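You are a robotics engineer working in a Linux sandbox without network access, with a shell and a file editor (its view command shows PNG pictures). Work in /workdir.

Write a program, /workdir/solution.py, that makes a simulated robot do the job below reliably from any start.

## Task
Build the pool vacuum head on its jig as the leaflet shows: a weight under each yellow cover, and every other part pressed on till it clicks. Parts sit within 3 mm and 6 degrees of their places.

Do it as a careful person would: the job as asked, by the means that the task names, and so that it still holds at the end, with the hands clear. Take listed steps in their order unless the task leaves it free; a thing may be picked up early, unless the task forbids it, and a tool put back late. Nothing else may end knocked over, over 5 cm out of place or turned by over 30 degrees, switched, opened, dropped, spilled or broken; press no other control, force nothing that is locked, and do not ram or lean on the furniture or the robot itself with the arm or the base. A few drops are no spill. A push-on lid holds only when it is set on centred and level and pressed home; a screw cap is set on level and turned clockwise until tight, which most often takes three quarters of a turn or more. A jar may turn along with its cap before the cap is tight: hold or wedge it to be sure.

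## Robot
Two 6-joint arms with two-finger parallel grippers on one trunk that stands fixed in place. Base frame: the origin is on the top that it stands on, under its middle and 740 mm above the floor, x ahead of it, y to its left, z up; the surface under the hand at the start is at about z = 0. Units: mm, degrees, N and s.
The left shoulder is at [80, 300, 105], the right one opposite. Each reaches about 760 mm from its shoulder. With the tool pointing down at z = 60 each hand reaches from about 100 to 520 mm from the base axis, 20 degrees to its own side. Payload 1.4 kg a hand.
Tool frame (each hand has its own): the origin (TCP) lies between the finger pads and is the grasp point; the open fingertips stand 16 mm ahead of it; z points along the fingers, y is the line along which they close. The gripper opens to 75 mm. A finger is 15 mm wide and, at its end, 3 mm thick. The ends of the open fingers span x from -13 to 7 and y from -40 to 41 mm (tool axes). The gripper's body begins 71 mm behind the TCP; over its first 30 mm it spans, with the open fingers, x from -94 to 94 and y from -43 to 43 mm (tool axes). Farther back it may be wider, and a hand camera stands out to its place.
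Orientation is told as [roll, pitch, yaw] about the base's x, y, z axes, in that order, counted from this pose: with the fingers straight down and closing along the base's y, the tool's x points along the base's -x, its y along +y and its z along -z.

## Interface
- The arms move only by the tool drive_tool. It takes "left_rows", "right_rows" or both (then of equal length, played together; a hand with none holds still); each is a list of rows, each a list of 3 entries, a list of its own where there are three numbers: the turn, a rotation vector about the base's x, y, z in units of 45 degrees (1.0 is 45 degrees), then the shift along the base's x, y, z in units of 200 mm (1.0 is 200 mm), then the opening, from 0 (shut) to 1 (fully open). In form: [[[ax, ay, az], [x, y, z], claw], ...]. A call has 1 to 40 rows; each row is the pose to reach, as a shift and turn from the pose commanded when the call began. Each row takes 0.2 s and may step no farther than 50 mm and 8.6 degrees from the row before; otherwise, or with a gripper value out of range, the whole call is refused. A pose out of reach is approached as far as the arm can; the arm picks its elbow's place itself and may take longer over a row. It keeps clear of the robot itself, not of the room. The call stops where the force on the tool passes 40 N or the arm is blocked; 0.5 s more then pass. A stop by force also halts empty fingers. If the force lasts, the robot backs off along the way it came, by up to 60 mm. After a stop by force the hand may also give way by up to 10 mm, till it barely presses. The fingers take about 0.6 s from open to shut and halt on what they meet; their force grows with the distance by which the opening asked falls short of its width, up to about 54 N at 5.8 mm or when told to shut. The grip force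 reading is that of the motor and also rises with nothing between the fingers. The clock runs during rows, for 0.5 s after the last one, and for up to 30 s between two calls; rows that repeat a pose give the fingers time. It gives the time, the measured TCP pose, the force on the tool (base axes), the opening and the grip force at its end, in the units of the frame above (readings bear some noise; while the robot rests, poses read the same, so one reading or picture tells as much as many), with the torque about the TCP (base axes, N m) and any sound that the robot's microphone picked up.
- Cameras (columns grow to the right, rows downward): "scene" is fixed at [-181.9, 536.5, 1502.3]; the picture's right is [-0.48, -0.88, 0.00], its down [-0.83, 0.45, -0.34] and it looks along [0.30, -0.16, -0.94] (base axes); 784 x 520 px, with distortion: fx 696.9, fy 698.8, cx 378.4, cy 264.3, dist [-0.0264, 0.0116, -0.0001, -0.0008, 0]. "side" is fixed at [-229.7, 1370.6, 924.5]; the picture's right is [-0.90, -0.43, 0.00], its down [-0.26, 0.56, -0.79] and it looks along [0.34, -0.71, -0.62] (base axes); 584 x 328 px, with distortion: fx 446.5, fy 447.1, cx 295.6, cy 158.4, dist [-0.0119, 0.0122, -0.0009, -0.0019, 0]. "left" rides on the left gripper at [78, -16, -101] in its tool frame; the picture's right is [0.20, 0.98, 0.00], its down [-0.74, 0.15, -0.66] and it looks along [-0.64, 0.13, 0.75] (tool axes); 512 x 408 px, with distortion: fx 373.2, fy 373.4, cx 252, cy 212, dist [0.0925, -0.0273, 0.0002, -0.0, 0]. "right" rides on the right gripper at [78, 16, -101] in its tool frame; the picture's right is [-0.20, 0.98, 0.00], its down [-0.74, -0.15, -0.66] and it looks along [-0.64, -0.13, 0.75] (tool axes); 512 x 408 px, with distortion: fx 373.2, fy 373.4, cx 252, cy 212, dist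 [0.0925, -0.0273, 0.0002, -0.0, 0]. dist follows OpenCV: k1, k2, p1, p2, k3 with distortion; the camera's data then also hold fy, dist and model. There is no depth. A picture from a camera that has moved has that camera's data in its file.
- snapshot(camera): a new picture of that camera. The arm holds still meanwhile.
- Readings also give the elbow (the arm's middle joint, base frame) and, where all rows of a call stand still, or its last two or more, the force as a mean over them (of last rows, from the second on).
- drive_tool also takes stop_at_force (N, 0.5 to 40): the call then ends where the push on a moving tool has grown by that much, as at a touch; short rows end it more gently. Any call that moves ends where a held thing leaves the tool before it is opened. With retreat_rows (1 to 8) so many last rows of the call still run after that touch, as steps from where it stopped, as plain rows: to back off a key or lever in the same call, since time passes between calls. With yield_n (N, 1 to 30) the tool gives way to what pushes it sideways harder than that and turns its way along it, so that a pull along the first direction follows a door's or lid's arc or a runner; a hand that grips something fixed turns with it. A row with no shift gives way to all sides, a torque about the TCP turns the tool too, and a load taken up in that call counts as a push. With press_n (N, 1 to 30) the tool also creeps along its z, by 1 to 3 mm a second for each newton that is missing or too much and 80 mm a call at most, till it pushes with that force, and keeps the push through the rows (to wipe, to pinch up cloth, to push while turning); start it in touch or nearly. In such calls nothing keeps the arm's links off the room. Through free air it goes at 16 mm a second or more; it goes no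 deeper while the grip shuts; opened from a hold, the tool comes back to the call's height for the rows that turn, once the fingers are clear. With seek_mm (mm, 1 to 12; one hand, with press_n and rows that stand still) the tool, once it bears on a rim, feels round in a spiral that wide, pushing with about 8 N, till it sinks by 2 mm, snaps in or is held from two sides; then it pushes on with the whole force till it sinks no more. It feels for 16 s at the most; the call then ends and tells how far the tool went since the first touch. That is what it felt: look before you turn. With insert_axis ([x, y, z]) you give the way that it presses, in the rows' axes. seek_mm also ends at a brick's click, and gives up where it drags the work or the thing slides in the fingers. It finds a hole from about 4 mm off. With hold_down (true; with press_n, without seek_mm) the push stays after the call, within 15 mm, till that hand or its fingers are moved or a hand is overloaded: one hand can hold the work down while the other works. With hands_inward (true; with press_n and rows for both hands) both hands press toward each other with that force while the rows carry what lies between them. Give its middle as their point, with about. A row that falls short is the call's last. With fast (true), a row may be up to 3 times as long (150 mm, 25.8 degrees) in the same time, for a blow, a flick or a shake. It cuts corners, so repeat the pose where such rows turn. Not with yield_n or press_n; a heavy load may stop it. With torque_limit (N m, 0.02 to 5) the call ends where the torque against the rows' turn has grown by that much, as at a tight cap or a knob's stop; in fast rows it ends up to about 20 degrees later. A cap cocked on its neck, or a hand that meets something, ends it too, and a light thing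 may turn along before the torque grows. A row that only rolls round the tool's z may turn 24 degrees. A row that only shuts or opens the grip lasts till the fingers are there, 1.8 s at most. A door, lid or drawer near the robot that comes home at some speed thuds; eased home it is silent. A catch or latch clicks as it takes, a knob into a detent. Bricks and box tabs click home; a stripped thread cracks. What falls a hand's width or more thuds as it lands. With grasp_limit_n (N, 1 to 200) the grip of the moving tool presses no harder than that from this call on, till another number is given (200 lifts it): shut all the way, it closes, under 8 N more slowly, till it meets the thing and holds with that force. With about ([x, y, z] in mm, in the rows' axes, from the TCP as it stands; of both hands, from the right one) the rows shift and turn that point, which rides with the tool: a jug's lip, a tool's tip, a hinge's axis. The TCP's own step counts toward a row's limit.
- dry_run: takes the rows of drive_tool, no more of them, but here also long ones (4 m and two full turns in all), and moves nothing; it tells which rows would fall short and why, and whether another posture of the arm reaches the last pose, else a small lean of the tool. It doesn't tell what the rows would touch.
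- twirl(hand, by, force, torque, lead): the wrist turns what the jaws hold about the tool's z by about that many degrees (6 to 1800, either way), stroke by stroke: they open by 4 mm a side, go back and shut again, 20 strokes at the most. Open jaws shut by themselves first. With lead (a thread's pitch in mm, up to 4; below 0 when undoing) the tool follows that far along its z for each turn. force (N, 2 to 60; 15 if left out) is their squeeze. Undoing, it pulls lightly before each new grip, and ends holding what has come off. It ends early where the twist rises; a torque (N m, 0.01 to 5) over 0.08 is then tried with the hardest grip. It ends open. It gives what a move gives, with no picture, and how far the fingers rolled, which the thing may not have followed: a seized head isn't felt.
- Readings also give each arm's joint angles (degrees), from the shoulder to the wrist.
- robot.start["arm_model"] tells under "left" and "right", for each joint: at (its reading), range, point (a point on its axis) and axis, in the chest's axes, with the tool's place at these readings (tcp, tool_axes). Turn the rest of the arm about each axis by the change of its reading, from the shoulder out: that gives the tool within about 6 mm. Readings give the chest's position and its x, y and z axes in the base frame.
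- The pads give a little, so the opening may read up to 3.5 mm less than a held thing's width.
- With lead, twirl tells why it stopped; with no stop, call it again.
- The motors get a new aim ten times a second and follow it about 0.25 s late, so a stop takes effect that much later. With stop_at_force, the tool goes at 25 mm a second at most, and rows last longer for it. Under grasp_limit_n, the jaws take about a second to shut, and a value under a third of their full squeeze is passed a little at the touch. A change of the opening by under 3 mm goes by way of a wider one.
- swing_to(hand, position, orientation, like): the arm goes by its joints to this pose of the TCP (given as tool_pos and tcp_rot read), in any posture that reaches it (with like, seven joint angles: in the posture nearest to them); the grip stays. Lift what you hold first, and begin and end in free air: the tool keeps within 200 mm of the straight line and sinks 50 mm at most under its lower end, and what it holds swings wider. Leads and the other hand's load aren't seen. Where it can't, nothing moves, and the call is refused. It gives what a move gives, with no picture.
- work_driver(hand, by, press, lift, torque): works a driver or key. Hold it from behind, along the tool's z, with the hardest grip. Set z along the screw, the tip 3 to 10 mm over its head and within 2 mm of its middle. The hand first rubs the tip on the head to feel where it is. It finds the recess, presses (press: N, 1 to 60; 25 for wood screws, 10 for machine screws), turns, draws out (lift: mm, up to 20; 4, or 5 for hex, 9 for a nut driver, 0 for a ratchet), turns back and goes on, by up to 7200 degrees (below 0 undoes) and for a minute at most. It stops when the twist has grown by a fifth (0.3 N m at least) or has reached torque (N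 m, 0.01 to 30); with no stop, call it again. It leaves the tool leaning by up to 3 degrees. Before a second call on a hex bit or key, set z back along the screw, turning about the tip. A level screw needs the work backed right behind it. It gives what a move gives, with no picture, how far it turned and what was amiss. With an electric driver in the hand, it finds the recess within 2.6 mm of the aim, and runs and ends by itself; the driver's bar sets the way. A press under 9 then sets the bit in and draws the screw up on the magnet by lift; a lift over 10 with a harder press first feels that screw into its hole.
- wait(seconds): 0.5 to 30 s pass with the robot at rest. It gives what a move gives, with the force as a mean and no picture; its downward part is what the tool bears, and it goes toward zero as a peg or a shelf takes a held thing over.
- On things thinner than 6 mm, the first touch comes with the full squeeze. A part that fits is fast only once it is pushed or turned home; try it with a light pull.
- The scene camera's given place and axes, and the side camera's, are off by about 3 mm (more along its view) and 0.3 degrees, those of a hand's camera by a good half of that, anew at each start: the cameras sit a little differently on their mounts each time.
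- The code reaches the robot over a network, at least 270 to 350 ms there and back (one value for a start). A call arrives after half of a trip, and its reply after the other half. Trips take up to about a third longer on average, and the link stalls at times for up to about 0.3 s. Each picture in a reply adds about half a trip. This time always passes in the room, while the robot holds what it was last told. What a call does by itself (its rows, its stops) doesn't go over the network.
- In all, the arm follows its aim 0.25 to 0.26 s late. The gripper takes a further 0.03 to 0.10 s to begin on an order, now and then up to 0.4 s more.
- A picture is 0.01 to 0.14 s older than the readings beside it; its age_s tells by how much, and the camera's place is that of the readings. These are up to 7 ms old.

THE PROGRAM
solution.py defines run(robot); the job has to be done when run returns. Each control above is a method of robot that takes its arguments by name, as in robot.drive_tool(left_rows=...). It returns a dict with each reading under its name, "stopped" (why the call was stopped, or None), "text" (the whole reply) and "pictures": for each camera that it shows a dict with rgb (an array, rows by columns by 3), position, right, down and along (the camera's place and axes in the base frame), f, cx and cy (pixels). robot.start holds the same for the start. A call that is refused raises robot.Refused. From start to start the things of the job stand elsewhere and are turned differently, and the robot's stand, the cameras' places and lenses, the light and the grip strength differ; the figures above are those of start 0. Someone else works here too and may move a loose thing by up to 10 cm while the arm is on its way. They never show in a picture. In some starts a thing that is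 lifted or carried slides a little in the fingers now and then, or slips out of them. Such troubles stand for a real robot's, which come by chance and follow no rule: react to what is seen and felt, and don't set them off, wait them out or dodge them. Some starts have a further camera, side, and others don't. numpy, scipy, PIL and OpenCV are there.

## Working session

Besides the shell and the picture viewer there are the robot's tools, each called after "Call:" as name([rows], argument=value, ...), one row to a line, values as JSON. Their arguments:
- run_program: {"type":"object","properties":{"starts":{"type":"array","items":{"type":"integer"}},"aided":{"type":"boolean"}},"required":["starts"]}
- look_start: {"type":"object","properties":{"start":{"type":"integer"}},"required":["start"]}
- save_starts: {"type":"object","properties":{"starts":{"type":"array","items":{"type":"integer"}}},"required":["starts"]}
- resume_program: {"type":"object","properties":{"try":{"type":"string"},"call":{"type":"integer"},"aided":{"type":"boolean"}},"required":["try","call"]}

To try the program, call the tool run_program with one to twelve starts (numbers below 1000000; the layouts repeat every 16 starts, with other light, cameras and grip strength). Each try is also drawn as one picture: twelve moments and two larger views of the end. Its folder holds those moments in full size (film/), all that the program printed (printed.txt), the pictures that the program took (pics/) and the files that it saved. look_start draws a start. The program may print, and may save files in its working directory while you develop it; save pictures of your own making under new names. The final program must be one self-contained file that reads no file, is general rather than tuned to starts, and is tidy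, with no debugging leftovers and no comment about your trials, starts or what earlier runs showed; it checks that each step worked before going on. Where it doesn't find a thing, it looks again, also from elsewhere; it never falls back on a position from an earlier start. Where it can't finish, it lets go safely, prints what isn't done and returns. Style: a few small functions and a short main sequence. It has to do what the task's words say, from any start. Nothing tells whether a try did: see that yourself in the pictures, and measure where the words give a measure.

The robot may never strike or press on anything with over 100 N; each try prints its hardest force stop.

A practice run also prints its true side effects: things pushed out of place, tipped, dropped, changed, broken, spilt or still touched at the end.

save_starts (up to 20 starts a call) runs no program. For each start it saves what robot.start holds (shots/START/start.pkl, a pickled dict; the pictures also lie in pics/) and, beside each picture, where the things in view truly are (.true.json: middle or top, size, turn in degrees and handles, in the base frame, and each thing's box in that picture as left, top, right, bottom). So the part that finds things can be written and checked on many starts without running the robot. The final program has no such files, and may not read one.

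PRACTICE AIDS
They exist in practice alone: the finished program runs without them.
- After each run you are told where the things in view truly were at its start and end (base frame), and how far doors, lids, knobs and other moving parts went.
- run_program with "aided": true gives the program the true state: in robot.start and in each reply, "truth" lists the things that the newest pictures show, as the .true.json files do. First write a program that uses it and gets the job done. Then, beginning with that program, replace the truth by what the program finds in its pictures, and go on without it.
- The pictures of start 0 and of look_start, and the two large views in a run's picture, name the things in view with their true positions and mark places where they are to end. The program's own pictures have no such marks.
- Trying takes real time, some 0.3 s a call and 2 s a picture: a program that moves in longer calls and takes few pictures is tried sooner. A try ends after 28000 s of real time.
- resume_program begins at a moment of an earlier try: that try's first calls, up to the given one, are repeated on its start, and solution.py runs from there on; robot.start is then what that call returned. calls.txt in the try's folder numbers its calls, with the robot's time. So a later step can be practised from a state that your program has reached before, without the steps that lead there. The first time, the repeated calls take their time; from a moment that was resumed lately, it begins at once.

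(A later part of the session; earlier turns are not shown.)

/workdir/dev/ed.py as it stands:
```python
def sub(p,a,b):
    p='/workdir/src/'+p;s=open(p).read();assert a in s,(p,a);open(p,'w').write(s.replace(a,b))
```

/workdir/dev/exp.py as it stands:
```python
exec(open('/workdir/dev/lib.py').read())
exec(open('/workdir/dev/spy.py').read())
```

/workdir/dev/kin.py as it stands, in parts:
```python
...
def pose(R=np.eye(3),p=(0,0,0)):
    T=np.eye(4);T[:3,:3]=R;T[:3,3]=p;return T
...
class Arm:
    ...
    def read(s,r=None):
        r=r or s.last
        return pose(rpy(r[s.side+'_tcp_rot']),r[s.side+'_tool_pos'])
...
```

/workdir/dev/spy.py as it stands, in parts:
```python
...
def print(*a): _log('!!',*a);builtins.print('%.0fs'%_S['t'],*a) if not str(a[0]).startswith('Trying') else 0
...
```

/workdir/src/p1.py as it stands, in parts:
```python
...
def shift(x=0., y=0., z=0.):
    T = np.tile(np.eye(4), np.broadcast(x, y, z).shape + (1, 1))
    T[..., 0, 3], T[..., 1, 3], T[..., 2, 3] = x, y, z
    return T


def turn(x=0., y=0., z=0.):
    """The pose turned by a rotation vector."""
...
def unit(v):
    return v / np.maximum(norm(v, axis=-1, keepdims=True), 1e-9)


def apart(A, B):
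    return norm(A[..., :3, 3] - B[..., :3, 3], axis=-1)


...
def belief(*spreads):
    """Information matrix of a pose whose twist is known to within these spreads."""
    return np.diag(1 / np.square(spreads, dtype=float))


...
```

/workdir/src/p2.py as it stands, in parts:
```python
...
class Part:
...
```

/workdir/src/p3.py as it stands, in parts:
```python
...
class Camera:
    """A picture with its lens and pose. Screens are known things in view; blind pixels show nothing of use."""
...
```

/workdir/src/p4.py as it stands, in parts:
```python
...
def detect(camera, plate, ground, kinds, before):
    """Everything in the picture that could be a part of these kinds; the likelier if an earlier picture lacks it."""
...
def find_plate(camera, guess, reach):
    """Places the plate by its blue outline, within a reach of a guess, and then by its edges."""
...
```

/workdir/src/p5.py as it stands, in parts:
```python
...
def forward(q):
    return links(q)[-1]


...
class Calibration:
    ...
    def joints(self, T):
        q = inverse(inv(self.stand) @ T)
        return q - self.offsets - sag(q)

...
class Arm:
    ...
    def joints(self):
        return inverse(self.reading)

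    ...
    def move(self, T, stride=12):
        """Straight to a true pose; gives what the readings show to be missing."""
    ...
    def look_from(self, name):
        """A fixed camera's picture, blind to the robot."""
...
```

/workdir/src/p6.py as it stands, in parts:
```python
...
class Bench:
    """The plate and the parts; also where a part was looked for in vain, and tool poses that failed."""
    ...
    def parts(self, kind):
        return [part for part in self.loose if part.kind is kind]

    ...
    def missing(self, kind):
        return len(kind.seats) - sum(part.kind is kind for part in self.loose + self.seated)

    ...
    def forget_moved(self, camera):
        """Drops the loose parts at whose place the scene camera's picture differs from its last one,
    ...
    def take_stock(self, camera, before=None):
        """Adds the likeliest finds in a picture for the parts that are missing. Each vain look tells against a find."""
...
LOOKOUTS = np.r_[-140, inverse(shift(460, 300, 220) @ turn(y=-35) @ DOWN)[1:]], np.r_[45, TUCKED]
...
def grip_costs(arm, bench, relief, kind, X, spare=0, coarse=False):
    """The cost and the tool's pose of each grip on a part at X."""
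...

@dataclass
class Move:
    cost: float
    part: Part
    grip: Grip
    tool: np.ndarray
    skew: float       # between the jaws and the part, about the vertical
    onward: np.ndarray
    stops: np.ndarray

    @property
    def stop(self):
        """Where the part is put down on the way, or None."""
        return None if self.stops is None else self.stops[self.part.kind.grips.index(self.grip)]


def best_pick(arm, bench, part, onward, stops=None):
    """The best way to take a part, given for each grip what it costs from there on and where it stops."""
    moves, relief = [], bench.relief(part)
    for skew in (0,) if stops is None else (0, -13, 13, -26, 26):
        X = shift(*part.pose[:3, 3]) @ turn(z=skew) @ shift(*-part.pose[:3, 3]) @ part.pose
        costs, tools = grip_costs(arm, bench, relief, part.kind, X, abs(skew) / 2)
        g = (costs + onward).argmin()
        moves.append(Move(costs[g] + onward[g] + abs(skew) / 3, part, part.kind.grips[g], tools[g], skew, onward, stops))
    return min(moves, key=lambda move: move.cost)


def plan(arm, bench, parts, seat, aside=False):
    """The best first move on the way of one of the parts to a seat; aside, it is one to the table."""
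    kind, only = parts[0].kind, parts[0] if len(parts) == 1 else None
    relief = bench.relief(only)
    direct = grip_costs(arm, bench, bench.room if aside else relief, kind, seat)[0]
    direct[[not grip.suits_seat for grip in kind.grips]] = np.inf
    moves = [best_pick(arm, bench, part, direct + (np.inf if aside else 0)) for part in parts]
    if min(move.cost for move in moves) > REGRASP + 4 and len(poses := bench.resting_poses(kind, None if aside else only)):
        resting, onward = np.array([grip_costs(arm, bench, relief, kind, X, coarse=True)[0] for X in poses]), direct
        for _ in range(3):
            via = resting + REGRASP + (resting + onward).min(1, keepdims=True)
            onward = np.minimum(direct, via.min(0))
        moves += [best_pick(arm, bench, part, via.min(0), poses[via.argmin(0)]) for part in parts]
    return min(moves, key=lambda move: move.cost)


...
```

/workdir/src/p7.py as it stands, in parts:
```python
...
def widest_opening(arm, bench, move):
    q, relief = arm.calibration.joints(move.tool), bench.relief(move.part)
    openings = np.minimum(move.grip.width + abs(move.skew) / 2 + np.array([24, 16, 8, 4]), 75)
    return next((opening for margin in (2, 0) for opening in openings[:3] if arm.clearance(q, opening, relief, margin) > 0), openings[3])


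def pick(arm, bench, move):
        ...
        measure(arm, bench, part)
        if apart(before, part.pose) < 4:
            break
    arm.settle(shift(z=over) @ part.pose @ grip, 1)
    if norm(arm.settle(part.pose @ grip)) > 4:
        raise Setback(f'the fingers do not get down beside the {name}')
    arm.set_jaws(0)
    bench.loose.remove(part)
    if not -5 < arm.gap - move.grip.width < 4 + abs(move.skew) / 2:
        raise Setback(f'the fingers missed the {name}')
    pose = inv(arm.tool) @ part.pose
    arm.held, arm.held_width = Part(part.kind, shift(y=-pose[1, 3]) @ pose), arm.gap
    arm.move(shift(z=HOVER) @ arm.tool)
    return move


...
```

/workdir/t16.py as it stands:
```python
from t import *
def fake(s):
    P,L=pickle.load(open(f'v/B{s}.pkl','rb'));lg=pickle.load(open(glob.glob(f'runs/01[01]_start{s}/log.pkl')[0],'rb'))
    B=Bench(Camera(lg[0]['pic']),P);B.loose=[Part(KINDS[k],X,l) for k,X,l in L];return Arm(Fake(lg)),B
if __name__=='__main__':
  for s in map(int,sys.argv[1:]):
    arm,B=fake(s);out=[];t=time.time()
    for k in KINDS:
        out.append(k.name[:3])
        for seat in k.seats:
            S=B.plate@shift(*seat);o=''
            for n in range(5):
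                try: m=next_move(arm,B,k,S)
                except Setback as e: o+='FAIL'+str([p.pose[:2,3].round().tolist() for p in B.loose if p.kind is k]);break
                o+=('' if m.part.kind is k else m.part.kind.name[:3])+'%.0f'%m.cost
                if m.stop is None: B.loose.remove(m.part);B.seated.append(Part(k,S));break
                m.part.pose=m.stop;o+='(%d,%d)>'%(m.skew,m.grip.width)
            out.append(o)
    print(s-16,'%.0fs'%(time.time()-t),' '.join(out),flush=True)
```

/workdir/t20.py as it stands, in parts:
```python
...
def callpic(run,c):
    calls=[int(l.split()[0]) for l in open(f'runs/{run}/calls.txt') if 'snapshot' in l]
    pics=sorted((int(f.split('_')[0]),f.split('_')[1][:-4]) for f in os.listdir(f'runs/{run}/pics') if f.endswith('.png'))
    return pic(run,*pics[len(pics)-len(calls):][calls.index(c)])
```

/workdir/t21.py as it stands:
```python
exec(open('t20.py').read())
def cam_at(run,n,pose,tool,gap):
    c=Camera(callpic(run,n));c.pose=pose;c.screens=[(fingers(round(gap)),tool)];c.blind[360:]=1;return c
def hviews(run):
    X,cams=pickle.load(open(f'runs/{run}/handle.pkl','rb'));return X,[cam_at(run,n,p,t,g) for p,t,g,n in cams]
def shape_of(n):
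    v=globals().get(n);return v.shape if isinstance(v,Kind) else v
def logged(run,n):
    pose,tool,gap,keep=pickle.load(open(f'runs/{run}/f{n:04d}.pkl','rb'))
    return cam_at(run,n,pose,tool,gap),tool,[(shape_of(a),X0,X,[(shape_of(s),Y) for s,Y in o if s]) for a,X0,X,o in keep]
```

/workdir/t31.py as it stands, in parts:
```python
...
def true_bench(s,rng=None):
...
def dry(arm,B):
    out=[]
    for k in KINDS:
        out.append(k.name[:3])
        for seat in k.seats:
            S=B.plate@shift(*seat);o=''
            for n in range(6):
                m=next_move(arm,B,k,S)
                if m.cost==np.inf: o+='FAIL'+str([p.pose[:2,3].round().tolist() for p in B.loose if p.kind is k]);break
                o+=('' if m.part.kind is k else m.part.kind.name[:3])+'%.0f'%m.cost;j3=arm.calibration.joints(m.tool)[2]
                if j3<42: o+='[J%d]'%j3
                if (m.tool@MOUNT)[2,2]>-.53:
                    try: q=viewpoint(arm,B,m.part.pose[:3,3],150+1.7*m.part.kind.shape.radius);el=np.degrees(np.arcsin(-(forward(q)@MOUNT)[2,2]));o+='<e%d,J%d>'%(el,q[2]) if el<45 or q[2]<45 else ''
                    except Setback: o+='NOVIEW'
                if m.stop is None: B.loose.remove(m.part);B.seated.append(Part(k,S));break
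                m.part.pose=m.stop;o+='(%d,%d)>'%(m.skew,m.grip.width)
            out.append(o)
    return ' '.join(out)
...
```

View /workdir/v/a.png

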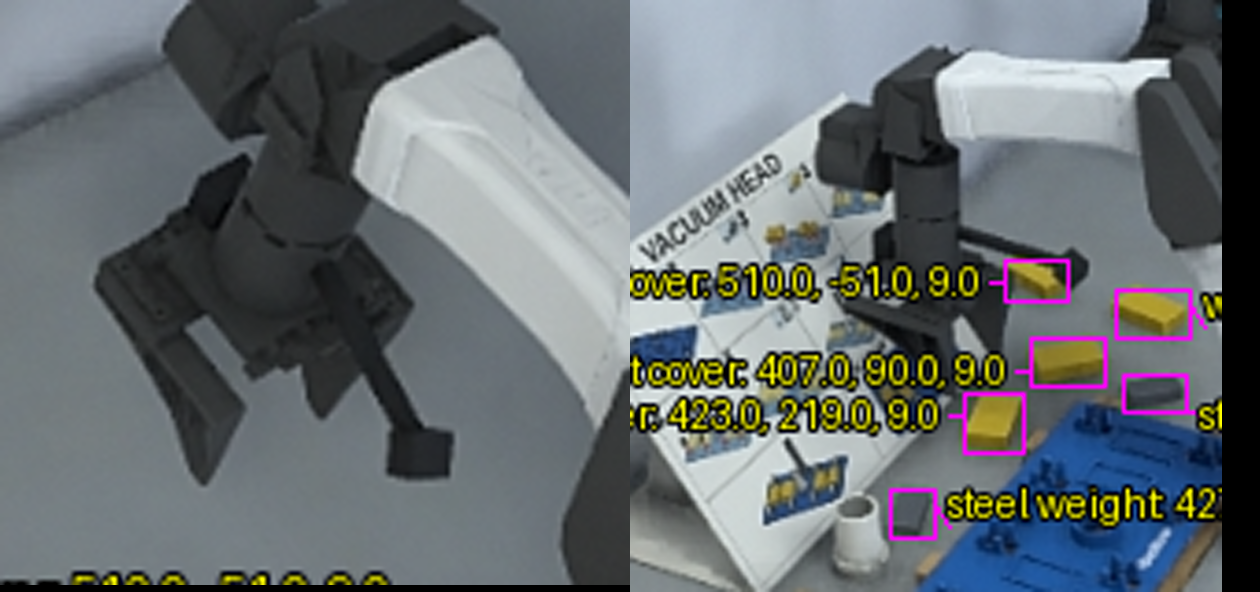

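```bash
cd /workdir; python - <<'E'
exec(open('/workdir/dev/ed.py').read())
s=open('src/p6.py').read()
a=s.index('@dataclass\nclass Move');b=s.index('def plan(')
s=s[:a]+'''@dataclass
class Move:
    cost: float
    part: Part
    grip: Grip
    tool: np.ndarray
    skew: np.ndarray  # rotation vector by which the closing jaws turn the part
    onward: np.ndarray
    stops: np.ndarray

    @property
    def stop(self):
        """Where the part is put down on the way, or None."""
        return None if self.stops is None else self.stops[self.part.kind.grips.index(self.grip)]

    @property
    def width(self):
        return self.grip.width + norm(self.skew) / 2


def skewed(X, skew):
    return shift(*X[:3, 3]) @ turn(*skew) @ shift(*-X[:3, 3]) @ X


def best_pick(arm, bench, part, onward, stops=None):
    """The best way to take a part, given for each grip what it costs from there on and where it stops.
    On its way to the table a part may be taken askew, and a wheel also leaning."""
    moves, relief, outward = [], bench.relief(part), unit((part.pose - BASE)[:2, 3])
    skews = product((0, -15) if part.kind is WHEEL else (0,), (0, -13, 13, -26, 26))
    for lean, yaw in [(0, 0)] if stops is None else skews:
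        skew, extra = np.r_[lean * outward, yaw], abs(yaw) / 3 + abs(lean)
        if all(move.cost > onward.min() + extra for move in moves) or not moves:
            costs, tools = grip_costs(arm, bench, relief, part.kind, skewed(part.pose, skew), norm(skew) / 2)
            g = (costs + onward).argmin()
            moves.append(Move(costs[g] + onward[g] + extra, part, part.kind.grips[g], tools[g], skew, onward, stops))
    return min(moves, key=lambda move: move.cost)


'''+s[b:]
open('src/p6.py','w').write(s)
sub('p7.py','move.grip.width + abs(move.skew) / 2 + np.array','move.width + np.array')
sub('p7.py','if not -5 < arm.gap - move.grip.width < 4 + abs(move.skew) / 2:','if not move.grip.width - 5 < arm.gap < move.width + 4:')
sub('p7.py','pose = inv(arm.tool) @ part.pose\n','pose = inv(arm.tool) @ skewed(part.pose, move.skew)\n')
s=open('dev/spy.py').read().replace('skew %d','skew %s').replace('m.skew,','m.skew.round(),');open('dev/spy.py','w').write(s)
s=open('t31.py').read().replace("'(%d,%d)>'%(m.skew,m.grip.width)","'(%d%s,%d)>'%(m.skew[2],'L'*bool(m.skew[0]),m.grip.width)").replace("            for n in range(6):\n","            for n in range(6*bool(B.parts(k))):\n");open('t31.py','w').write(s)
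E
cat > t32.py <<'E'
from t31 import *
for s in (22,17):
 for seed in range(4):
  arm,B=true_bench(s,np.random.default_rng(seed) if seed else None)
  w=max(B.parts(WHEEL),key=lambda p:apart(p.pose,BASE));B.loose=[w];o=[]
  for lean in (0,-15,15):
   for yaw in (0,-13,13,-26,26):
    sk=np.r_[lean*unit((w.pose-BASE)[:2,3]),yaw];c,T=grip_costs(arm,B,B.relief(w),WHEEL,skewed(w.pose,sk),norm(sk)/2);g=c.argmin()
    if c[g]<np.inf: o.append('%d,%d w%d %.0f J%d;'%(lean,yaw,WHEEL.grips[g].width,c[g],arm.calibration.joints(T[g])[2]))
  print(s,apart(inv(arm.calibration.stand)@w.pose,BASE@shift(z=-86)).round(),*o)
E
python t32.py
```

```text
22 704.0 -15,-13 w14 17 J33; -15,-26 w14 20 J32;
22 702.0 0,-26 w14 20 J30; -15,-13 w14 14 J35; -15,-26 w14 16 J35;
22 705.0 -15,-13 w14 19 J31; -15,-26 w14 22 J30;
22 704.0 -15,-13 w14 17 J32; -15,-26 w14 22 J31;
17 700.0 0,-26 w38 14 J44; -15,-26 w38 15 J40; 15,-13 w38 75 J40; 15,-26 w38 19 J35;
17 698.0 0,-26 w38 14 J45; -15,-26 w38 14 J40; 15,-13 w38 74 J42; 15,-26 w38 17 J37; 15,26 w14 18 J32;
17 702.0 0,-26 w38 15 J43; -15,-26 w38 16 J39; 15,-13 w38 75 J39; 15,-26 w38 20 J34;
17 700.0 0,-26 w38 14 J44; -15,-26 w38 15 J40; 15,-13 w38 75 J40; 15,-26 w38 19 J35;
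```

```bash
cd /workdir; python - <<'E'
exec(open('/workdir/dev/ed.py').read())
sub('p6.py','product((0, -15) if','product((0, -14, -26) if')
E
cat > t33.py <<'E'
from t31 import *
exec(open('t21.py').read().split("if __name__")[0])
# smoke test of the bookkeeping on logged pictures
for run,n,k in (('015_start41',143,CUFF),('015_start33',178,WEIGHT)):
    arm,_=fake(17);c0=Camera(callpic(run,3));c1=Camera(callpic(run,n))
    for c in (c0,c1):
        arm.reading=forward(LOOKOUTS[0]);arm.robot.snapshot=lambda camera,c=c:{'pictures':{camera:callpic(run,3 if c is c0 else n)}}
        c.blind=arm.look_from('scene').blind
    plate=find_plate(c0,shift(300,350,25),210);plate,sc=fit(c0,PLATE,plate,belief(10,10,.1,.1,.1,3),[(JIG,plate)],(5,3,2));B=Bench(c0,plate)
    t=time.time();B.take_stock(c0,c0);print(len(B.loose),time.time()-t)
    B.seated=[Part(WEIGHT,plate@shift(*s)) for s in WEIGHT.seats[:3]];B.forget_moved(c1);print([B.missing(k) for k in KINDS])
    print([(p.pose[:3,3].round(),round(p.likeness,2)) for p in sorted(detect(c1,plate,B.ground,[k],c0),key=lambda p:-p.likeness)[:12]])
    old=B.loose[:];t=time.time();B.take_stock(c1,c0);print([(p.kind.name,p.pose[:3,3].round(),p.likeness) for p in B.loose if p not in old],time.time()-t)
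E
python t33.py
```

```text
18 28.60763645172119
[1, 1, 3, 1, 0]
[(array([ 85., 748.,  23.]), np.float32(0.66)), (array([ 84., 748.,  23.]), np.float32(0.65)), (array([135., 208.,  23.]), np.float32(0.61)), (array([136., 209.,  23.]), np.float32(0.6)), (array([159., 232.,  23.]), np.float32(0.58)), (array([512., 129.,  23.]), np.float32(0.5)), (array([530., 363.,  23.]), np.float32(0.4)), (array([505., 307.,  23.]), np.float32(0.4)), (array([512., 516.,  23.]), np.float32(0.35)), (array([350., 128.,  23.]), np.float32(0.32)), (array([605., 122.,  23.]), np.float32(0.31)), (array([305., 578.,  23.]), np.float32(0.25))]
[('weight', array([364.,   2.,   7.]), np.float32(0.8778567)), ('wheel', array([180., 688.,  19.]), np.float32(0.8297897)), ('wheel', array([183., 611.,  19.]), np.float32(0.78345656)), ('wheel', array([322., 587.,  15.]), np.float32(0.7673902)), ('hose cuff', array([ 85., 748.,  23.]), np.float32(0.66304886))] 13.65804672241211
18 24.263235092163086
[1, 0, 0, 0, 0]
[(array([319., 220.,  35.]), np.float32(0.89)), (array([317., 281.,  35.]), np.float32(0.88)), (array([318., 429.,  35.]), np.float32(0.81)), (array([315., 490.,  35.]), np.float32(0.75)), (array([303., 490.,  35.]), np.float32(0.64)), (array([720., 102.,   7.]), np.float32(0.59)), (array([670., 424.,  14.]), np.float32(0.56)), (array([670., 425.,  14.]), np.float32(0.51)), (array([595., 389.,  14.]), np.float32(0.5)), (array([675., 218.,  14.]), np.float32(0.5)), (array([514., 321.,  14.]), np.float32(0.49)), (array([610., 541.,  14.]), np.float32(0.49))]
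[('weight', array([315., 490.,  35.]), np.float32(0.7483975))] 2.4971773624420166
```

Call:
run_program(starts=[38,33,37,41,34,47,42,43])

```text
start 38: the program crashed; ended at 83 s after 20 calls; force stops 0; side effects: none; picture: runs/017_start38/film.png
truly, at the start (base frame, mm): steel weight middle [150.0, 94.0, 7.0], turned 144.0 degrees; steel weight middle [276.0, 62.0, 7.0], turned -69.0 degrees; steel weight middle [557.0, -9.0, 7.0], turned 38.0 degrees; steel weight middle [401.0, 138.0, 7.0], turned -29.0 degrees; vacuum wheel middle [168.0, 569.0, 18.0], turned -34.0 degrees; vacuum wheel middle [602.0, 750.0, 18.0], turned 148.0 degrees; vacuum wheel middle [345.0, 776.0, 28.0], turned -40.0 degrees; vacuum wheel middle [123.0, 664.0, 18.0], turned -88.0 degrees; vacuum wheel middle [210.0, 663.0, 18.0], turned 87.0 degrees; vacuum wheel middle [414.0, 612.0, 18.0], turned -94.0 degrees; vacuum wheel middle [582.0, 664.0, 18.0], turned -48.0 degrees; vacuum wheel middle [227.0, 855.0, 18.0], turned -169.0 degrees; weight cover middle [466.0, 348.0, 9.0], turned -69.0 degrees; weight cover middle [461.0, 241.0, 9.0], turned 21.0 degrees; weight cover middle [480.0, 60.0, 9.0], turned 175.0 degrees; weight cover middle [566.0, 106.0, 9.0], turned 106.0 degrees
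truly, at the end (base frame, mm): steel weight middle [150.0, 94.0, 7.0], turned 144.0 degrees; steel weight middle [276.0, 62.0, 7.0], turned -69.0 degrees; steel weight middle [557.0, -9.0, 7.0], turned 38.0 degrees; steel weight middle [401.0, 138.0, 7.0], turned -29.0 degrees; vacuum wheel middle [168.0, 569.0, 18.0], turned -34.0 degrees; vacuum wheel middle [602.0, 750.0, 18.0], turned 148.0 degrees; vacuum wheel middle [345.0, 776.0, 28.0], turned -40.0 degrees; vacuum wheel middle [123.0, 664.0, 18.0], turned -88.0 degrees; vacuum wheel middle [210.0, 663.0, 18.0], turned 87.0 degrees; vacuum wheel middle [414.0, 612.0, 18.0], turned -94.0 degrees; vacuum wheel middle [582.0, 664.0, 18.0], turned -48.0 degrees; vacuum wheel middle [227.0, 855.0, 18.0], turned -169.0 degrees; weight cover middle [466.0, 348.0, 9.0], turned -69.0 degrees; weight cover middle [461.0, 241.0, 9.0], turned 21.0 degrees; weight cover middle [480.0, 60.0, 9.0], turned 175.0 degrees; weight cover middle [566.0, 106.0, 9.0], turned 106.0 degrees
Traceback (most recent call last):
  File "<string>", line 76, in run
  File "/workdir/src/p7.py", line 344, in run
    assemble(arm, bench)
    ~~~~~~~~^^^^^^^^^^^^
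  File "/workdir/src/p7.py", line 329, in assemble
    advance(arm, bench)
    ~~~~~~~^^^^^^^^^^^^
  File "/workdir/src/p7.py", line 317, in advance
    move = pick(arm, bench, choose(arm, bench, kind, bench.plate @ seat))
                            ~~~~~~^^^^^^^^^^^^^^^^^^^^^^^^^^^^^^^^^^^^^^
  File "/workdir/src/p7.py", line 115, in choose
    doubtful = [part for part in [move.part] + bench.parts(kind) * (move.part.kind is not kind or move.cost > CRAMPED) if not part.measured]
                                               ~~~~~~~~~~~~~~~~~~^~~~~~~~~~~~~~~~~~~~~~~~~~~~~~~~~~~~~~~~~~~~~~~~~~~~~
TypeError: can't multiply sequence by non-int of type 'numpy.bool'

start 33: the program did not end by itself; ended at 7 s after 3 calls; force stops 0; side effects: none; picture: runs/017_start33/film.png
truly, at the start (base frame, mm): steel weight middle [345.0, 104.0, 7.0], turned -78.0 degrees; steel weight middle [444.0, 87.0, 7.0], turned 134.0 degrees; steel weight middle [593.0, -37.0, 7.0], turned -98.0 degrees; steel weight middle [207.0, 47.0, 7.0], turned 53.0 degrees; vacuum wheel middle [625.0, 711.0, 18.0], turned 72.0 degrees; vacuum wheel middle [360.0, 683.0, 27.0], turned 105.0 degrees; vacuum wheel middle [490.0, 818.0, 18.0], turned -71.0 degrees; vacuum wheel middle [372.0, 584.0, 18.0], turned 158.0 degrees; vacuum wheel middle [213.0, 610.0, 18.0], turned -125.0 degrees; vacuum wheel middle [641.0, 647.0, 18.0], turned -1.0 degrees; vacuum wheel middle [391.0, 826.0, 18.0], turned 148.0 degrees; vacuum wheel middle [478.0, 477.0, 18.0], turned -104.0 degrees; weight cover middle [364.0, -46.0, 9.0], turned -28.0 degrees; weight cover middle [470.0, 190.0, 9.0], turned -93.0 degrees; weight cover middle [469.0, 317.0, 9.0], turned 167.0 degrees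; weight cover middle [451.0, -43.0, 9.0], turned -91.0 degrees
truly, at the end (base frame, mm): steel weight middle [345.0, 104.0, 7.0], turned -78.0 degrees; steel weight middle [444.0, 87.0, 7.0], turned 134.0 degrees; steel weight middle [593.0, -37.0, 7.0], turned -98.0 degrees; steel weight middle [207.0, 47.0, 7.0], turned 53.0 degrees; vacuum wheel middle [625.0, 711.0, 18.0], turned 72.0 degrees; vacuum wheel middle [360.0, 683.0, 27.0], turned 105.0 degrees; vacuum wheel middle [490.0, 818.0, 18.0], turned -71.0 degrees; vacuum wheel middle [372.0, 584.0, 18.0], turned 158.0 degrees; vacuum wheel middle [213.0, 610.0, 18.0], turned -125.0 degrees; vacuum wheel middle [641.0, 647.0, 18.0], turned -1.0 degrees; vacuum wheel middle [391.0, 826.0, 18.0], turned 148.0 degrees; vacuum wheel middle [478.0, 477.0, 18.0], turned -104.0 degrees; weight cover middle [364.0, -46.0, 9.0], turned -28.0 degrees; weight cover middle [470.0, 190.0, 9.0], turned -93.0 degrees; weight cover middle [469.0, 317.0, 9.0], turned 167.0 degrees; weight cover middle [451.0, -43.0, 9.0], turned -91.0 degrees

start 37: the program crashed; ended at 78 s after 18 calls; force stops 0; side effects: none; picture: runs/017_start37/film.png
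truly, at the start (base frame, mm): steel weight middle [166.0, 191.0, 7.0], turned 172.0 degrees; steel weight middle [119.0, 2.0, 7.0], turned 174.0 degrees; steel weight middle [614.0, 46.0, 7.0], turned -151.0 degrees; steel weight middle [490.0, 15.0, 7.0], turned -73.0 degrees; vacuum wheel middle [310.0, 569.0, 18.0], turned -165.0 degrees; vacuum wheel middle [486.0, 826.0, 18.0], turned -47.0 degrees; vacuum wheel middle [368.0, 802.0, 18.0], turned -58.0 degrees; vacuum wheel middle [111.0, 625.0, 18.0], turned -17.0 degrees; vacuum wheel middle [206.0, 605.0, 18.0], turned 63.0 degrees; vacuum wheel middle [205.0, 781.0, 18.0], turned -101.0 degrees; vacuum wheel middle [554.0, 627.0, 18.0], turned 104.0 degrees; vacuum wheel middle [394.0, 572.0, 18.0], turned -140.0 degrees; weight cover middle [478.0, 285.0, 9.0], turned -97.0 degrees; weight cover middle [368.0, 71.0, 9.0], turned -145.0 degrees; weight cover middle [267.0, 73.0, 9.0], turned -66.0 degrees; weight cover middle [533.0, -67.0, 9.0], turned -8.0 degrees
truly, at the end (base frame, mm): steel weight middle [166.0, 191.0, 7.0], turned 172.0 degrees; steel weight middle [119.0, 2.0, 7.0], turned 174.0 degrees; steel weight middle [614.0, 46.0, 7.0], turned -151.0 degrees; steel weight middle [490.0, 15.0, 7.0], turned -73.0 degrees; vacuum wheel middle [310.0, 569.0, 18.0], turned -165.0 degrees; vacuum wheel middle [486.0, 826.0, 18.0], turned -47.0 degrees; vacuum wheel middle [368.0, 802.0, 18.0], turned -58.0 degrees; vacuum wheel middle [111.0, 625.0, 18.0], turned -17.0 degrees; vacuum wheel middle [206.0, 605.0, 18.0], turned 63.0 degrees; vacuum wheel middle [205.0, 781.0, 18.0], turned -101.0 degrees; vacuum wheel middle [554.0, 627.0, 18.0], turned 104.0 degrees; vacuum wheel middle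 [394.0, 572.0, 18.0], turned -140.0 degrees; weight cover middle [478.0, 285.0, 9.0], turned -97.0 degrees; weight cover middle [368.0, 71.0, 9.0], turned -145.0 degrees; weight cover middle [267.0, 73.0, 9.0], turned -66.0 degrees; weight cover middle [533.0, -67.0, 9.0], turned -8.0 degrees
Traceback (most recent call last):
  File "<string>", line 76, in run
  File "/workdir/src/p7.py", line 344, in run
    assemble(arm, bench)
    ~~~~~~~~^^^^^^^^^^^^
  File "/workdir/src/p7.py", line 329, in assemble
    advance(arm, bench)
    ~~~~~~~^^^^^^^^^^^^
  File "/workdir/src/p7.py", line 317, in advance
    move = pick(arm, bench, choose(arm, bench, kind, bench.plate @ seat))
                            ~~~~~~^^^^^^^^^^^^^^^^^^^^^^^^^^^^^^^^^^^^^^
  File "/workdir/src/p7.py", line 115, in choose
    doubtful = [part for part in [move.part] + bench.parts(kind) * (move.part.kind is not kind or move.cost > CRAMPED) if not part.measured]
                                               ~~~~~~~~~~~~~~~~~~^~~~~~~~~~~~~~~~~~~~~~~~~~~~~~~~~~~~~~~~~~~~~~~~~~~~~
TypeError: can't multiply sequence by non-int of type 'numpy.bool'

start 41: the program crashed; ended at 89 s after 23 calls; force stops 0; side effects: none; picture: runs/017_start41/film.png
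truly, at the start (base frame, mm): steel weight middle [360.0, 2.0, 7.0], turned -20.0 degrees; steel weight middle [124.0, 92.0, 7.0], turned -29.0 degrees; steel weight middle [356.0, 103.0, 7.0], turned 164.0 degrees; steel weight middle [187.0, 1.0, 7.0], turned 143.0 degrees; vacuum wheel middle [178.0, 687.0, 18.0], turned 51.0 degrees; vacuum wheel middle [509.0, 777.0, 18.0], turned 108.0 degrees; vacuum wheel middle [343.0, 666.0, 27.0], turned -40.0 degrees; vacuum wheel middle [182.0, 612.0, 18.0], turned -70.0 degrees; vacuum wheel middle [288.0, 841.0, 18.0], turned 37.0 degrees; vacuum wheel middle [502.0, 630.0, 18.0], turned 12.0 degrees; vacuum wheel middle [273.0, 766.0, 18.0], turned -123.0 degrees; vacuum wheel middle [322.0, 587.0, 14.0], turned -63.0 degrees; weight cover middle [426.0, 241.0, 9.0], turned 31.0 degrees; weight cover middle [224.0, 85.0, 9.0], turned 89.0 degrees; weight cover middle [431.0, 124.0, 9.0], turned -87.0 degrees; weight cover middle [581.0, 31.0, 9.0], turned -158.0 degrees
truly, at the end (base frame, mm): steel weight middle [360.0, 2.0, 7.0], turned -20.0 degrees; steel weight middle [124.0, 92.0, 7.0], turned -29.0 degrees; steel weight middle [356.0, 103.0, 7.0], turned 164.0 degrees; steel weight middle [187.0, 1.0, 7.0], turned 143.0 degrees; vacuum wheel middle [178.0, 687.0, 18.0], turned 51.0 degrees; vacuum wheel middle [509.0, 777.0, 18.0], turned 108.0 degrees; vacuum wheel middle [343.0, 666.0, 27.0], turned -40.0 degrees; vacuum wheel middle [182.0, 612.0, 18.0], turned -70.0 degrees; vacuum wheel middle [288.0, 841.0, 18.0], turned 37.0 degrees; vacuum wheel middle [502.0, 630.0, 18.0], turned 12.0 degrees; vacuum wheel middle [273.0, 766.0, 18.0], turned -123.0 degrees; vacuum wheel middle [322.0, 587.0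, 14.0], turned -63.0 degrees; weight cover middle [426.0, 241.0, 9.0], turned 31.0 degrees; weight cover middle [224.0, 85.0, 9.0], turned 89.0 degrees; weight cover middle [431.0, 124.0, 9.0], turned -87.0 degrees; weight cover middle [581.0, 31.0, 9.0], turned -158.0 degrees
Traceback (most recent call last):
  File "<string>", line 76, in run
  File "/workdir/src/p7.py", line 344, in run
    assemble(arm, bench)
    ~~~~~~~~^^^^^^^^^^^^
  File "/workdir/src/p7.py", line 329, in assemble
    advance(arm, bench)
    ~~~~~~~^^^^^^^^^^^^
  File "/workdir/src/p7.py", line 317, in advance
    move = pick(arm, bench, choose(arm, bench, kind, bench.plate @ seat))
                            ~~~~~~^^^^^^^^^^^^^^^^^^^^^^^^^^^^^^^^^^^^^^
  File "/workdir/src/p7.py", line 115, in choose
    doubtful = [part for part in [move.part] + bench.parts(kind) * (move.part.kind is not kind or move.cost > CRAMPED) if not part.measured]
                                               ~~~~~~~~~~~~~~~~~~^~~~~~~~~~~~~~~~~~~~~~~~~~~~~~~~~~~~~~~~~~~~~~~~~~~~~
TypeError: can't multiply sequence by non-int of type 'numpy.bool'

start 34: the program crashed; ended at 89 s after 23 calls; force stops 0; side effects: none; picture: runs/017_start34/film.png
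truly, at the start (base frame, mm): steel weight middle [186.0, 28.0, 7.0], turned 81.0 degrees; steel weight middle [259.0, -53.0, 7.0], turned 127.0 degrees; steel weight middle [600.0, 17.0, 7.0], turned -68.0 degrees; steel weight middle [262.0, 73.0, 7.0], turned -89.0 degrees; vacuum wheel middle [486.0, 805.0, 18.0], turned -174.0 degrees; vacuum wheel middle [310.0, 560.0, 18.0], turned -89.0 degrees; vacuum wheel middle [504.0, 672.0, 18.0], turned -160.0 degrees; vacuum wheel middle [111.0, 506.0, 18.0], turned 0.0 degrees; vacuum wheel middle [383.0, 805.0, 18.0], turned -133.0 degrees; vacuum wheel middle [405.0, 346.0, 18.0], turned -66.0 degrees; vacuum wheel middle [161.0, 641.0, 18.0], turned -59.0 degrees; vacuum wheel middle [165.0, 745.0, 18.0], turned -164.0 degrees; weight cover middle [411.0, 235.0, 9.0], turned -97.0 degrees; weight cover middle [378.0, -76.0, 9.0], turned -43.0 degrees; weight cover middle [361.0, 97.0, 9.0], turned -106.0 degrees; weight cover middle [403.0, 18.0, 9.0], turned -83.0 degrees
truly, at the end (base frame, mm): steel weight middle [186.0, 28.0, 7.0], turned 81.0 degrees; steel weight middle [259.0, -53.0, 7.0], turned 127.0 degrees; steel weight middle [600.0, 17.0, 7.0], turned -68.0 degrees; steel weight middle [262.0, 73.0, 7.0], turned -89.0 degrees; vacuum wheel middle [486.0, 805.0, 18.0], turned -174.0 degrees; vacuum wheel middle [310.0, 560.0, 18.0], turned -89.0 degrees; vacuum wheel middle [504.0, 672.0, 18.0], turned -160.0 degrees; vacuum wheel middle [111.0, 506.0, 18.0], turned 0.0 degrees; vacuum wheel middle [383.0, 805.0, 18.0], turned -133.0 degrees; vacuum wheel middle [405.0, 346.0, 18.0], turned -66.0 degrees; vacuum wheel middle [161.0, 641.0, 18.0], turned -59.0 degrees; vacuum wheel middle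 [165.0, 745.0, 18.0], turned -164.0 degrees; weight cover middle [411.0, 235.0, 9.0], turned -97.0 degrees; weight cover middle [378.0, -76.0, 9.0], turned -43.0 degrees; weight cover middle [361.0, 97.0, 9.0], turned -106.0 degrees; weight cover middle [403.0, 18.0, 9.0], turned -83.0 degrees
Traceback (most recent call last):
  File "<string>", line 76, in run
  File "/workdir/src/p7.py", line 344, in run
    assemble(arm, bench)
    ~~~~~~~~^^^^^^^^^^^^
  File "/workdir/src/p7.py", line 329, in assemble
    advance(arm, bench)
    ~~~~~~~^^^^^^^^^^^^
  File "/workdir/src/p7.py", line 317, in advance
    move = pick(arm, bench, choose(arm, bench, kind, bench.plate @ seat))
                            ~~~~~~^^^^^^^^^^^^^^^^^^^^^^^^^^^^^^^^^^^^^^
  File "/workdir/src/p7.py", line 115, in choose
    doubtful = [part for part in [move.part] + bench.parts(kind) * (move.part.kind is not kind or move.cost > CRAMPED) if not part.measured]
                                               ~~~~~~~~~~~~~~~~~~^~~~~~~~~~~~~~~~~~~~~~~~~~~~~~~~~~~~~~~~~~~~~~~~~~~~~
TypeError: can't multiply sequence by non-int of type 'numpy.bool'

start 47: the program crashed; ended at 89 s after 23 calls; force stops 0; side effects: none; picture: runs/017_start47/film.png
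truly, at the start (base frame, mm): steel weight middle [321.0, -23.0, 7.0], turned -33.0 degrees; steel weight middle [380.0, -85.0, 7.0], turned 94.0 degrees; steel weight middle [361.0, 85.0, 7.0], turned -111.0 degrees; steel weight middle [129.0, 22.0, 7.0], turned 103.0 degrees; vacuum wheel middle [346.0, 789.0, 14.0], turned 134.0 degrees; vacuum wheel middle [354.0, 662.0, 27.0], turned 77.0 degrees; vacuum wheel middle [564.0, 613.0, 18.0], turned 121.0 degrees; vacuum wheel middle [145.0, 511.0, 18.0], turned -102.0 degrees; vacuum wheel middle [402.0, 565.0, 18.0], turned -90.0 degrees; vacuum wheel middle [250.0, 602.0, 18.0], turned -119.0 degrees; vacuum wheel middle [562.0, 757.0, 18.0], turned 53.0 degrees; vacuum wheel middle [222.0, 803.0, 18.0], turned -67.0 degrees; weight cover middle [473.0, 205.0, 9.0], turned -46.0 degrees; weight cover middle [244.0, 48.0, 9.0], turned -156.0 degrees; weight cover middle [470.0, 114.0, 9.0], turned -86.0 degrees; weight cover middle [589.0, 25.0, 9.0], turned 33.0 degrees
truly, at the end (base frame, mm): steel weight middle [321.0, -23.0, 7.0], turned -33.0 degrees; steel weight middle [380.0, -85.0, 7.0], turned 94.0 degrees; steel weight middle [361.0, 85.0, 7.0], turned -111.0 degrees; steel weight middle [129.0, 22.0, 7.0], turned 103.0 degrees; vacuum wheel middle [344.0, 821.0, 14.0], turned 93.0 degrees; vacuum wheel middle [354.0, 662.0, 27.0], turned 77.0 degrees; vacuum wheel middle [564.0, 613.0, 18.0], turned 121.0 degrees; vacuum wheel middle [145.0, 511.0, 18.0], turned -102.0 degrees; vacuum wheel middle [402.0, 565.0, 18.0], turned -90.0 degrees; vacuum wheel middle [250.0, 602.0, 18.0], turned -119.0 degrees; vacuum wheel middle [562.0, 757.0, 18.0], turned 53.0 degrees; vacuum wheel middle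 [222.0, 803.0, 18.0], turned -67.0 degrees; weight cover middle [473.0, 205.0, 9.0], turned -46.0 degrees; weight cover middle [244.0, 48.0, 9.0], turned -156.0 degrees; weight cover middle [470.0, 114.0, 9.0], turned -86.0 degrees; weight cover middle [589.0, 25.0, 9.0], turned 33.0 degrees
Traceback (most recent call last):
  File "<string>", line 76, in run
  File "/workdir/src/p7.py", line 344, in run
    assemble(arm, bench)
    ~~~~~~~~^^^^^^^^^^^^
  File "/workdir/src/p7.py", line 329, in assemble
    advance(arm, bench)
    ~~~~~~~^^^^^^^^^^^^
  File "/workdir/src/p7.py", line 317, in advance
    move = pick(arm, bench, choose(arm, bench, kind, bench.plate @ seat))
                            ~~~~~~^^^^^^^^^^^^^^^^^^^^^^^^^^^^^^^^^^^^^^
  File "/workdir/src/p7.py", line 115, in choose
    doubtful = [part for part in [move.part] + bench.parts(kind) * (move.part.kind is not kind or move.cost > CRAMPED) if not part.measured]
                                               ~~~~~~~~~~~~~~~~~~^~~~~~~~~~~~~~~~~~~~~~~~~~~~~~~~~~~~~~~~~~~~~~~~~~~~~
TypeError: can't multiply sequence by non-int of type 'numpy.bool'

start 42: the program crashed; ended at 206 s after 64 calls; force stops 0; side effects: none; picture: runs/017_start42/film.png
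truly, at the start (base frame, mm): steel weight middle [253.0, -56.0, 7.0], turned 8.0 degrees; steel weight middle [57.0, 112.0, 7.0], turned 43.0 degrees; steel weight middle [439.0, 359.0, 7.0], turned -172.0 degrees; steel weight middle [134.0, 101.0, 7.0], turned -139.0 degrees; vacuum wheel middle [524.0, 578.0, 18.0], turned 153.0 degrees; vacuum wheel middle [305.0, 571.0, 18.0], turned -169.0 degrees; vacuum wheel middle [179.0, 721.0, 14.0], turned 129.0 degrees; vacuum wheel middle [530.0, 681.0, 18.0], turned -167.0 degrees; vacuum wheel middle [172.0, 625.0, 18.0], turned 113.0 degrees; vacuum wheel middle [124.0, 742.0, 18.0], turned -105.0 degrees; vacuum wheel middle [346.0, 665.0, 27.0], turned 119.0 degrees; vacuum wheel middle [381.0, 837.0, 18.0], turned 163.0 degrees; weight cover middle [427.0, 115.0, 9.0], turned -135.0 degrees; weight cover middle [258.0, 65.0, 9.0], turned -179.0 degrees; weight cover middle [568.0, 27.0, 9.0], turned -40.0 degrees; weight cover middle [395.0, -26.0, 9.0], turned 15.0 degrees
truly, at the end (base frame, mm): steel weight middle [253.0, -56.0, 7.0], turned 8.0 degrees; steel weight middle [57.0, 112.0, 7.0], turned 43.0 degrees; steel weight middle [439.0, 359.0, 7.0], turned -172.0 degrees; steel weight middle [134.0, 101.0, 7.0], turned -139.0 degrees; vacuum wheel middle [524.0, 578.0, 18.0], turned 153.0 degrees; vacuum wheel middle [305.0, 571.0, 18.0], turned -169.0 degrees; vacuum wheel middle [159.0, 732.0, 14.0], turned 150.0 degrees; vacuum wheel middle [530.0, 681.0, 18.0], turned -167.0 degrees; vacuum wheel middle [172.0, 625.0, 18.0], turned 113.0 degrees; vacuum wheel middle [124.0, 742.0, 18.0], turned -105.0 degrees; vacuum wheel middle [346.0, 665.0, 27.0], turned 119.0 degrees; vacuum wheel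 middle [381.0, 837.0, 18.0], turned 163.0 degrees; weight cover middle [427.0, 115.0, 9.0], turned -135.0 degrees; weight cover middle [258.0, 65.0, 9.0], turned -179.0 degrees; weight cover middle [568.0, 27.0, 9.0], turned -40.0 degrees; weight cover middle [395.0, -26.0, 9.0], turned 15.0 degrees
Traceback (most recent call last):
  File "<string>", line 76, in run
  File "/workdir/src/p7.py", line 344, in run
    assemble(arm, bench)
    ~~~~~~~~^^^^^^^^^^^^
  File "/workdir/src/p7.py", line 329, in assemble
    advance(arm, bench)
    ~~~~~~~^^^^^^^^^^^^
  File "/workdir/src/p7.py", line 317, in advance
    move = pick(arm, bench, choose(arm, bench, kind, bench.plate @ seat))
                            ~~~~~~^^^^^^^^^^^^^^^^^^^^^^^^^^^^^^^^^^^^^^
  File "/workdir/src/p7.py", line 115, in choose
    doubtful = [part for part in [move.part] + bench.parts(kind) * (move.part.kind is not kind or move.cost > CRAMPED) if not part.measured]
                                               ~~~~~~~~~~~~~~~~~~^~~~~~~~~~~~~~~~~~~~~~~~~~~~~~~~~~~~~~~~~~~~~~~~~~~~~
TypeError: can't multiply sequence by non-int of type 'numpy.bool'

start 43: the program crashed; ended at 587 s after 106 calls; force stops 0; side effects: none; picture: runs/017_start43/film.png
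truly, at the start (base frame, mm): steel weight middle [198.0, -49.0, 7.0], turned 100.0 degrees; steel weight middle [284.0, -19.0, 7.0], turned 83.0 degrees; steel weight middle [584.0, 44.0, 7.0], turned 105.0 degrees; steel weight middle [117.0, 188.0, 7.0], turned 147.0 degrees; vacuum wheel middle [124.0, 742.0, 18.0], turned 144.0 degrees; vacuum wheel middle [260.0, 841.0, 18.0], turned -130.0 degrees; vacuum wheel middle [185.0, 578.0, 14.0], turned 0.0 degrees; vacuum wheel middle [38.0, 511.0, 18.0], turned -163.0 degrees; vacuum wheel middle [236.0, 693.0, 27.0], turned 42.0 degrees; vacuum wheel middle [348.0, 572.0, 18.0], turned -154.0 degrees; vacuum wheel middle [589.0, 606.0, 18.0], turned 78.0 degrees; vacuum wheel middle [396.0, 785.0, 18.0], turned -88.0 degrees; weight cover middle [431.0, 290.0, 9.0], turned -16.0 degrees; weight cover middle [429.0, 208.0, 9.0], turned -94.0 degrees; weight cover middle [268.0, 91.0, 9.0], turned -70.0 degrees; weight cover middle [411.0, 50.0, 9.0], turned 88.0 degrees
truly, at the end (base frame, mm): steel weight middle [198.0, -49.0, 7.0], turned 100.0 degrees; steel weight middle [284.0, -19.0, 7.0], turned 83.0 degrees; steel weight middle [584.0, 44.0, 7.0], turned 105.0 degrees; steel weight middle [117.0, 188.0, 7.0], turned 147.0 degrees; vacuum wheel middle [124.0, 742.0, 18.0], turned 144.0 degrees; vacuum wheel middle [260.0, 841.0, 18.0], turned -130.0 degrees; vacuum wheel middle [185.0, 578.0, 14.0], turned 0.0 degrees; vacuum wheel middle [38.0, 511.0, 18.0], turned -163.0 degrees; vacuum wheel middle [236.0, 693.0, 27.0], turned 42.0 degrees; vacuum wheel middle [348.0, 572.0, 18.0], turned -154.0 degrees; vacuum wheel middle [589.0, 606.0, 18.0], turned 78.0 degrees; vacuum wheel middle [396.0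, 785.0, 18.0], turned -88.0 degrees; weight cover middle [431.0, 290.0, 9.0], turned -16.0 degrees; weight cover middle [429.0, 208.0, 9.0], turned -94.0 degrees; weight cover middle [268.0, 91.0, 9.0], turned -70.0 degrees; weight cover middle [411.0, 50.0, 9.0], turned 88.0 degrees
Traceback (most recent call last):
  File "<string>", line 76, in run
  File "/workdir/src/p7.py", line 344, in run
    assemble(arm, bench)
    ~~~~~~~~^^^^^^^^^^^^
  File "/workdir/src/p7.py", line 329, in assemble
    advance(arm, bench)
    ~~~~~~~^^^^^^^^^^^^
  File "/workdir/src/p7.py", line 317, in advance
    move = pick(arm, bench, choose(arm, bench, kind, bench.plate @ seat))
                            ~~~~~~^^^^^^^^^^^^^^^^^^^^^^^^^^^^^^^^^^^^^^
  File "/workdir/src/p7.py", line 115, in choose
    doubtful = [part for part in [move.part] + bench.parts(kind) * (move.part.kind is not kind or move.cost > CRAMPED) if not part.measured]
                                               ~~~~~~~~~~~~~~~~~~^~~~~~~~~~~~~~~~~~~~~~~~~~~~~~~~~~~~~~~~~~~~~~~~~~~~~
TypeError: can't multiply sequence by non-int of type 'numpy.bool'
```

```bash
cd /workdir; free -m; cat /sys/fs/cgroup/memory.max /sys/fs/cgroup/memory.events 2>/dev/null; cat runs/017_start33/out.txt | cut -c1-200; for s in 42 43; do echo == $s; cut -c1-420 runs/017_start$s/out.txt | head -24; done
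```

```text
               total        used        free      shared  buff/cache   available
Mem:            3987         322        3630          13         260        3665
Swap:              0           0           0
== 42
   found cov [390 -24   9] 0.90; wei [134 104   7] 0.86; cov [254  67   9] 0.85; cov [424 115   9] 0.85; wei [437 358   7] 0.84; cov [563  28   9] 0.81; wei [ 57 116   7] 0.81; wei [249 -53   7] 0.79; whe [521 576  19] 0.78; whe [178 723  15] 0.74; whe [529 679  19] 0.73; whe [171 625  19] 0.70; whe [344 665  28] 0.70; whe [125 741  19] 0.69; whe [381 835  19] 0.69; hos [425 450  34] 0.64; whe [304 570  19] 0.63; han
cal 0.72 0.76 0.67 0.70 0.71 0.73 0.72 0.68 [11.7   3.7  -0.45 -0.1  -0.18 -0.29] [ 0.   -0.34  0.29  2.41 -0.31  2.55]
   found whe [160 732  15] 0.84;
  #23 m_han 0.55/12 [-4.   3.4  1.9] [-31.9 -27.3  18.2]
   inspected handle [356. 511.  39.] q [-34.   6.  88.  72.  91.  88.]
87s cpu 48 call 23 survey [0, 0, 0, 0, 0] seated 0
 plan handle at [356. 511.  39.] like 0.47 cost 32 w 28 skew [0. 0. 0.] q [-34. -12. 132.  25.  92.   5.] stop (array([ 51., 560.,  68.]), array([0., 0., 1.]))
  #26 m_wei 0.74/4 [-2.2 -2.5 -0.4] [-1.5 -1.9 -4.2]
   inspected weight [132. 101.   7.] q [  78.  -15.  126.   66.   90. -104.]
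 plan handle at [356. 511.  39.] like 0.47 cost 32 w 28 skew [0. 0. 0.] q [-34. -12. 132.  25.  92.   5.] stop (array([ 51., 560.,  68.]), array([0., 0., 1.]))
  #28 m_wei 0.76/4 [ 0.9  0.7 -0.9] [   0.7   -1.3 -177. ]
   inspected weight [438. 359.   6.] q [  -5.    8.  107.   52.   91. -109.]
 plan handle at [356. 511.  39.] like 0.47 cost 32 w 28 skew [0. 0. 0.] q [-34. -12. 132.  25.  92.   5.] stop (array([ 51., 560.,  68.]), array([0., 0., 1.]))
  #30 m_wei 0.82/4 [-1.8 -4.8 -0.2] [-1.9 -2.6 -6.8]
   inspected weight [ 55. 111.   7.] q [ 101.  -20.  130.   67.   90. -103.]
 plan handle at [356. 511.  39.] like 0.47 cost 32 w 28 skew [0. 0. 0.] q [-34. -12. 132.  25.  92.   5.] stop (array([ 51., 560.,  68.]), array([0., 0., 1.]))
   inspected weight [249. -53.   7.] q [ 101.  -20.  130.   67.   90. -103.]
!! Trying again: no free way.
139s cpu 62 call 35 survey [0, 0, 0, 0, 0] seated 0
 plan handle at [356. 511.  39.] like 0.47 cost 32 w 28 skew [0. 0. 0.] q [-34. -12. 132.  25.  92.   5.] stop (array([ 51., 560.,  68.]), array([0., 0., 1.]))
  #38 m_wei 0.64/4 [ 0.3 -2.9  0.6] [1.  0.4 4.6]
   inspected weight [250. -56.   8.] q [  67.   14.   99.   54.   91. -107.]
 plan handle at [356. 511.  39.] like 0.47 cost 32 w 28 skew [0. 0. 0.] q [-34. -12. 132.  25.  92.   5.] stop (array([ 51., 560.,  68.]), array([0., 0., 1.]))
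  #42 m_han 0.71/5 [ 2.6 -1.7  1.1] [-0.3 -0.3 -0.7]
== 43
   found wei [192 -50   7] 0.85; wei [578  43   7] 0.84; wei [277 -20   7] 0.84; cov [262  90   9] 0.81; cov [405  49   9] 0.80; cov [423 206   9] 0.80; whe [254 838  19] 0.76; cov [425 287   9] 0.75; wei [113 187   7] 0.73; whe [179 575  15] 0.73; whe [229 690  28] 0.72; whe [341 569  19] 0.72; whe [390 780  19] 0.71; whe [582 603  19] 0.71; whe [117 740  19] 0.68; whe [ 31 511  19] 0.68; hos [417 366  34] 0.57; han
cal 0.66 0.72 0.65 0.68 0.69 0.70 0.66 0.67 [-18.97   1.44   1.09   0.06   0.13   0.19] [ 0.   -0.69 -0.51 -3.03 -1.39  1.43]
  #24 m_han 0.37/12 [ 1.3 -2.6 -1.8] [1.5 7.8 1.4]
   inspected handle [393. 433.  15.] q [ -22.    7.   94.   72.   91. -112.]
90s cpu 49 call 24 survey [0, 0, 0, 0, 1] seated 0
!! Trying again: the handle is not where it was seen.
   found han [393 433  15] 0.39;
  #31 m_han 0.40/12 [ 0.9 -1.7 -1.7] [1.7 8.3 1.5]
   inspected handle [393. 433.  15.] q [ -22.    7.   94.   72.   91. -112.]
123s cpu 62 call 31 survey [0, 0, 0, 0, 1] seated 0
!! Trying again: the handle is not where it was seen.
   found han [358 337  50] 0.37;
  #37 m_han 0.39/12 [16.4 25.2 18.3] [-14.5 -95.4 144.6]
   inspected handle [358. 337.  50.] q [-5. -1. 94. 79. 92. 91.]
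152s cpu 76 call 37 survey [0, 0, 0, 0, 1] seated 0
!! Trying again: the handle is not where it was seen.
   found whe [179 575  15] 0.91; whe [341 569  19] 0.91; whe [229 690  28] 0.91; han [ 431 -110   15] 0.61;
  #45 m_han 0.00/12 [-0.  0. -0.] [23.2 26.2 -0. ]
   inspected handle [ 431. -110.   15.] q [ 47.  27.  77.  49.  91. 107.]
203s cpu 106 call 45 survey [0, 0, 0, 0, 1] seated 0
!! Trying again: the handle is not where it was seen.
   found whe [179 575  15] 0.72; whe [229 690  28] 0.72; whe [341 569  19] 0.71;
   found whe [179 575  15] 0.91; whe [341 569  19] 0.91; whe [229 690  28] 0.91; han [ 396 -136   37] 0.58;
  #53 m_han 0.19/12 [-44.  -63.3 -22.9] [-18.1 -39.7  50.6]
```

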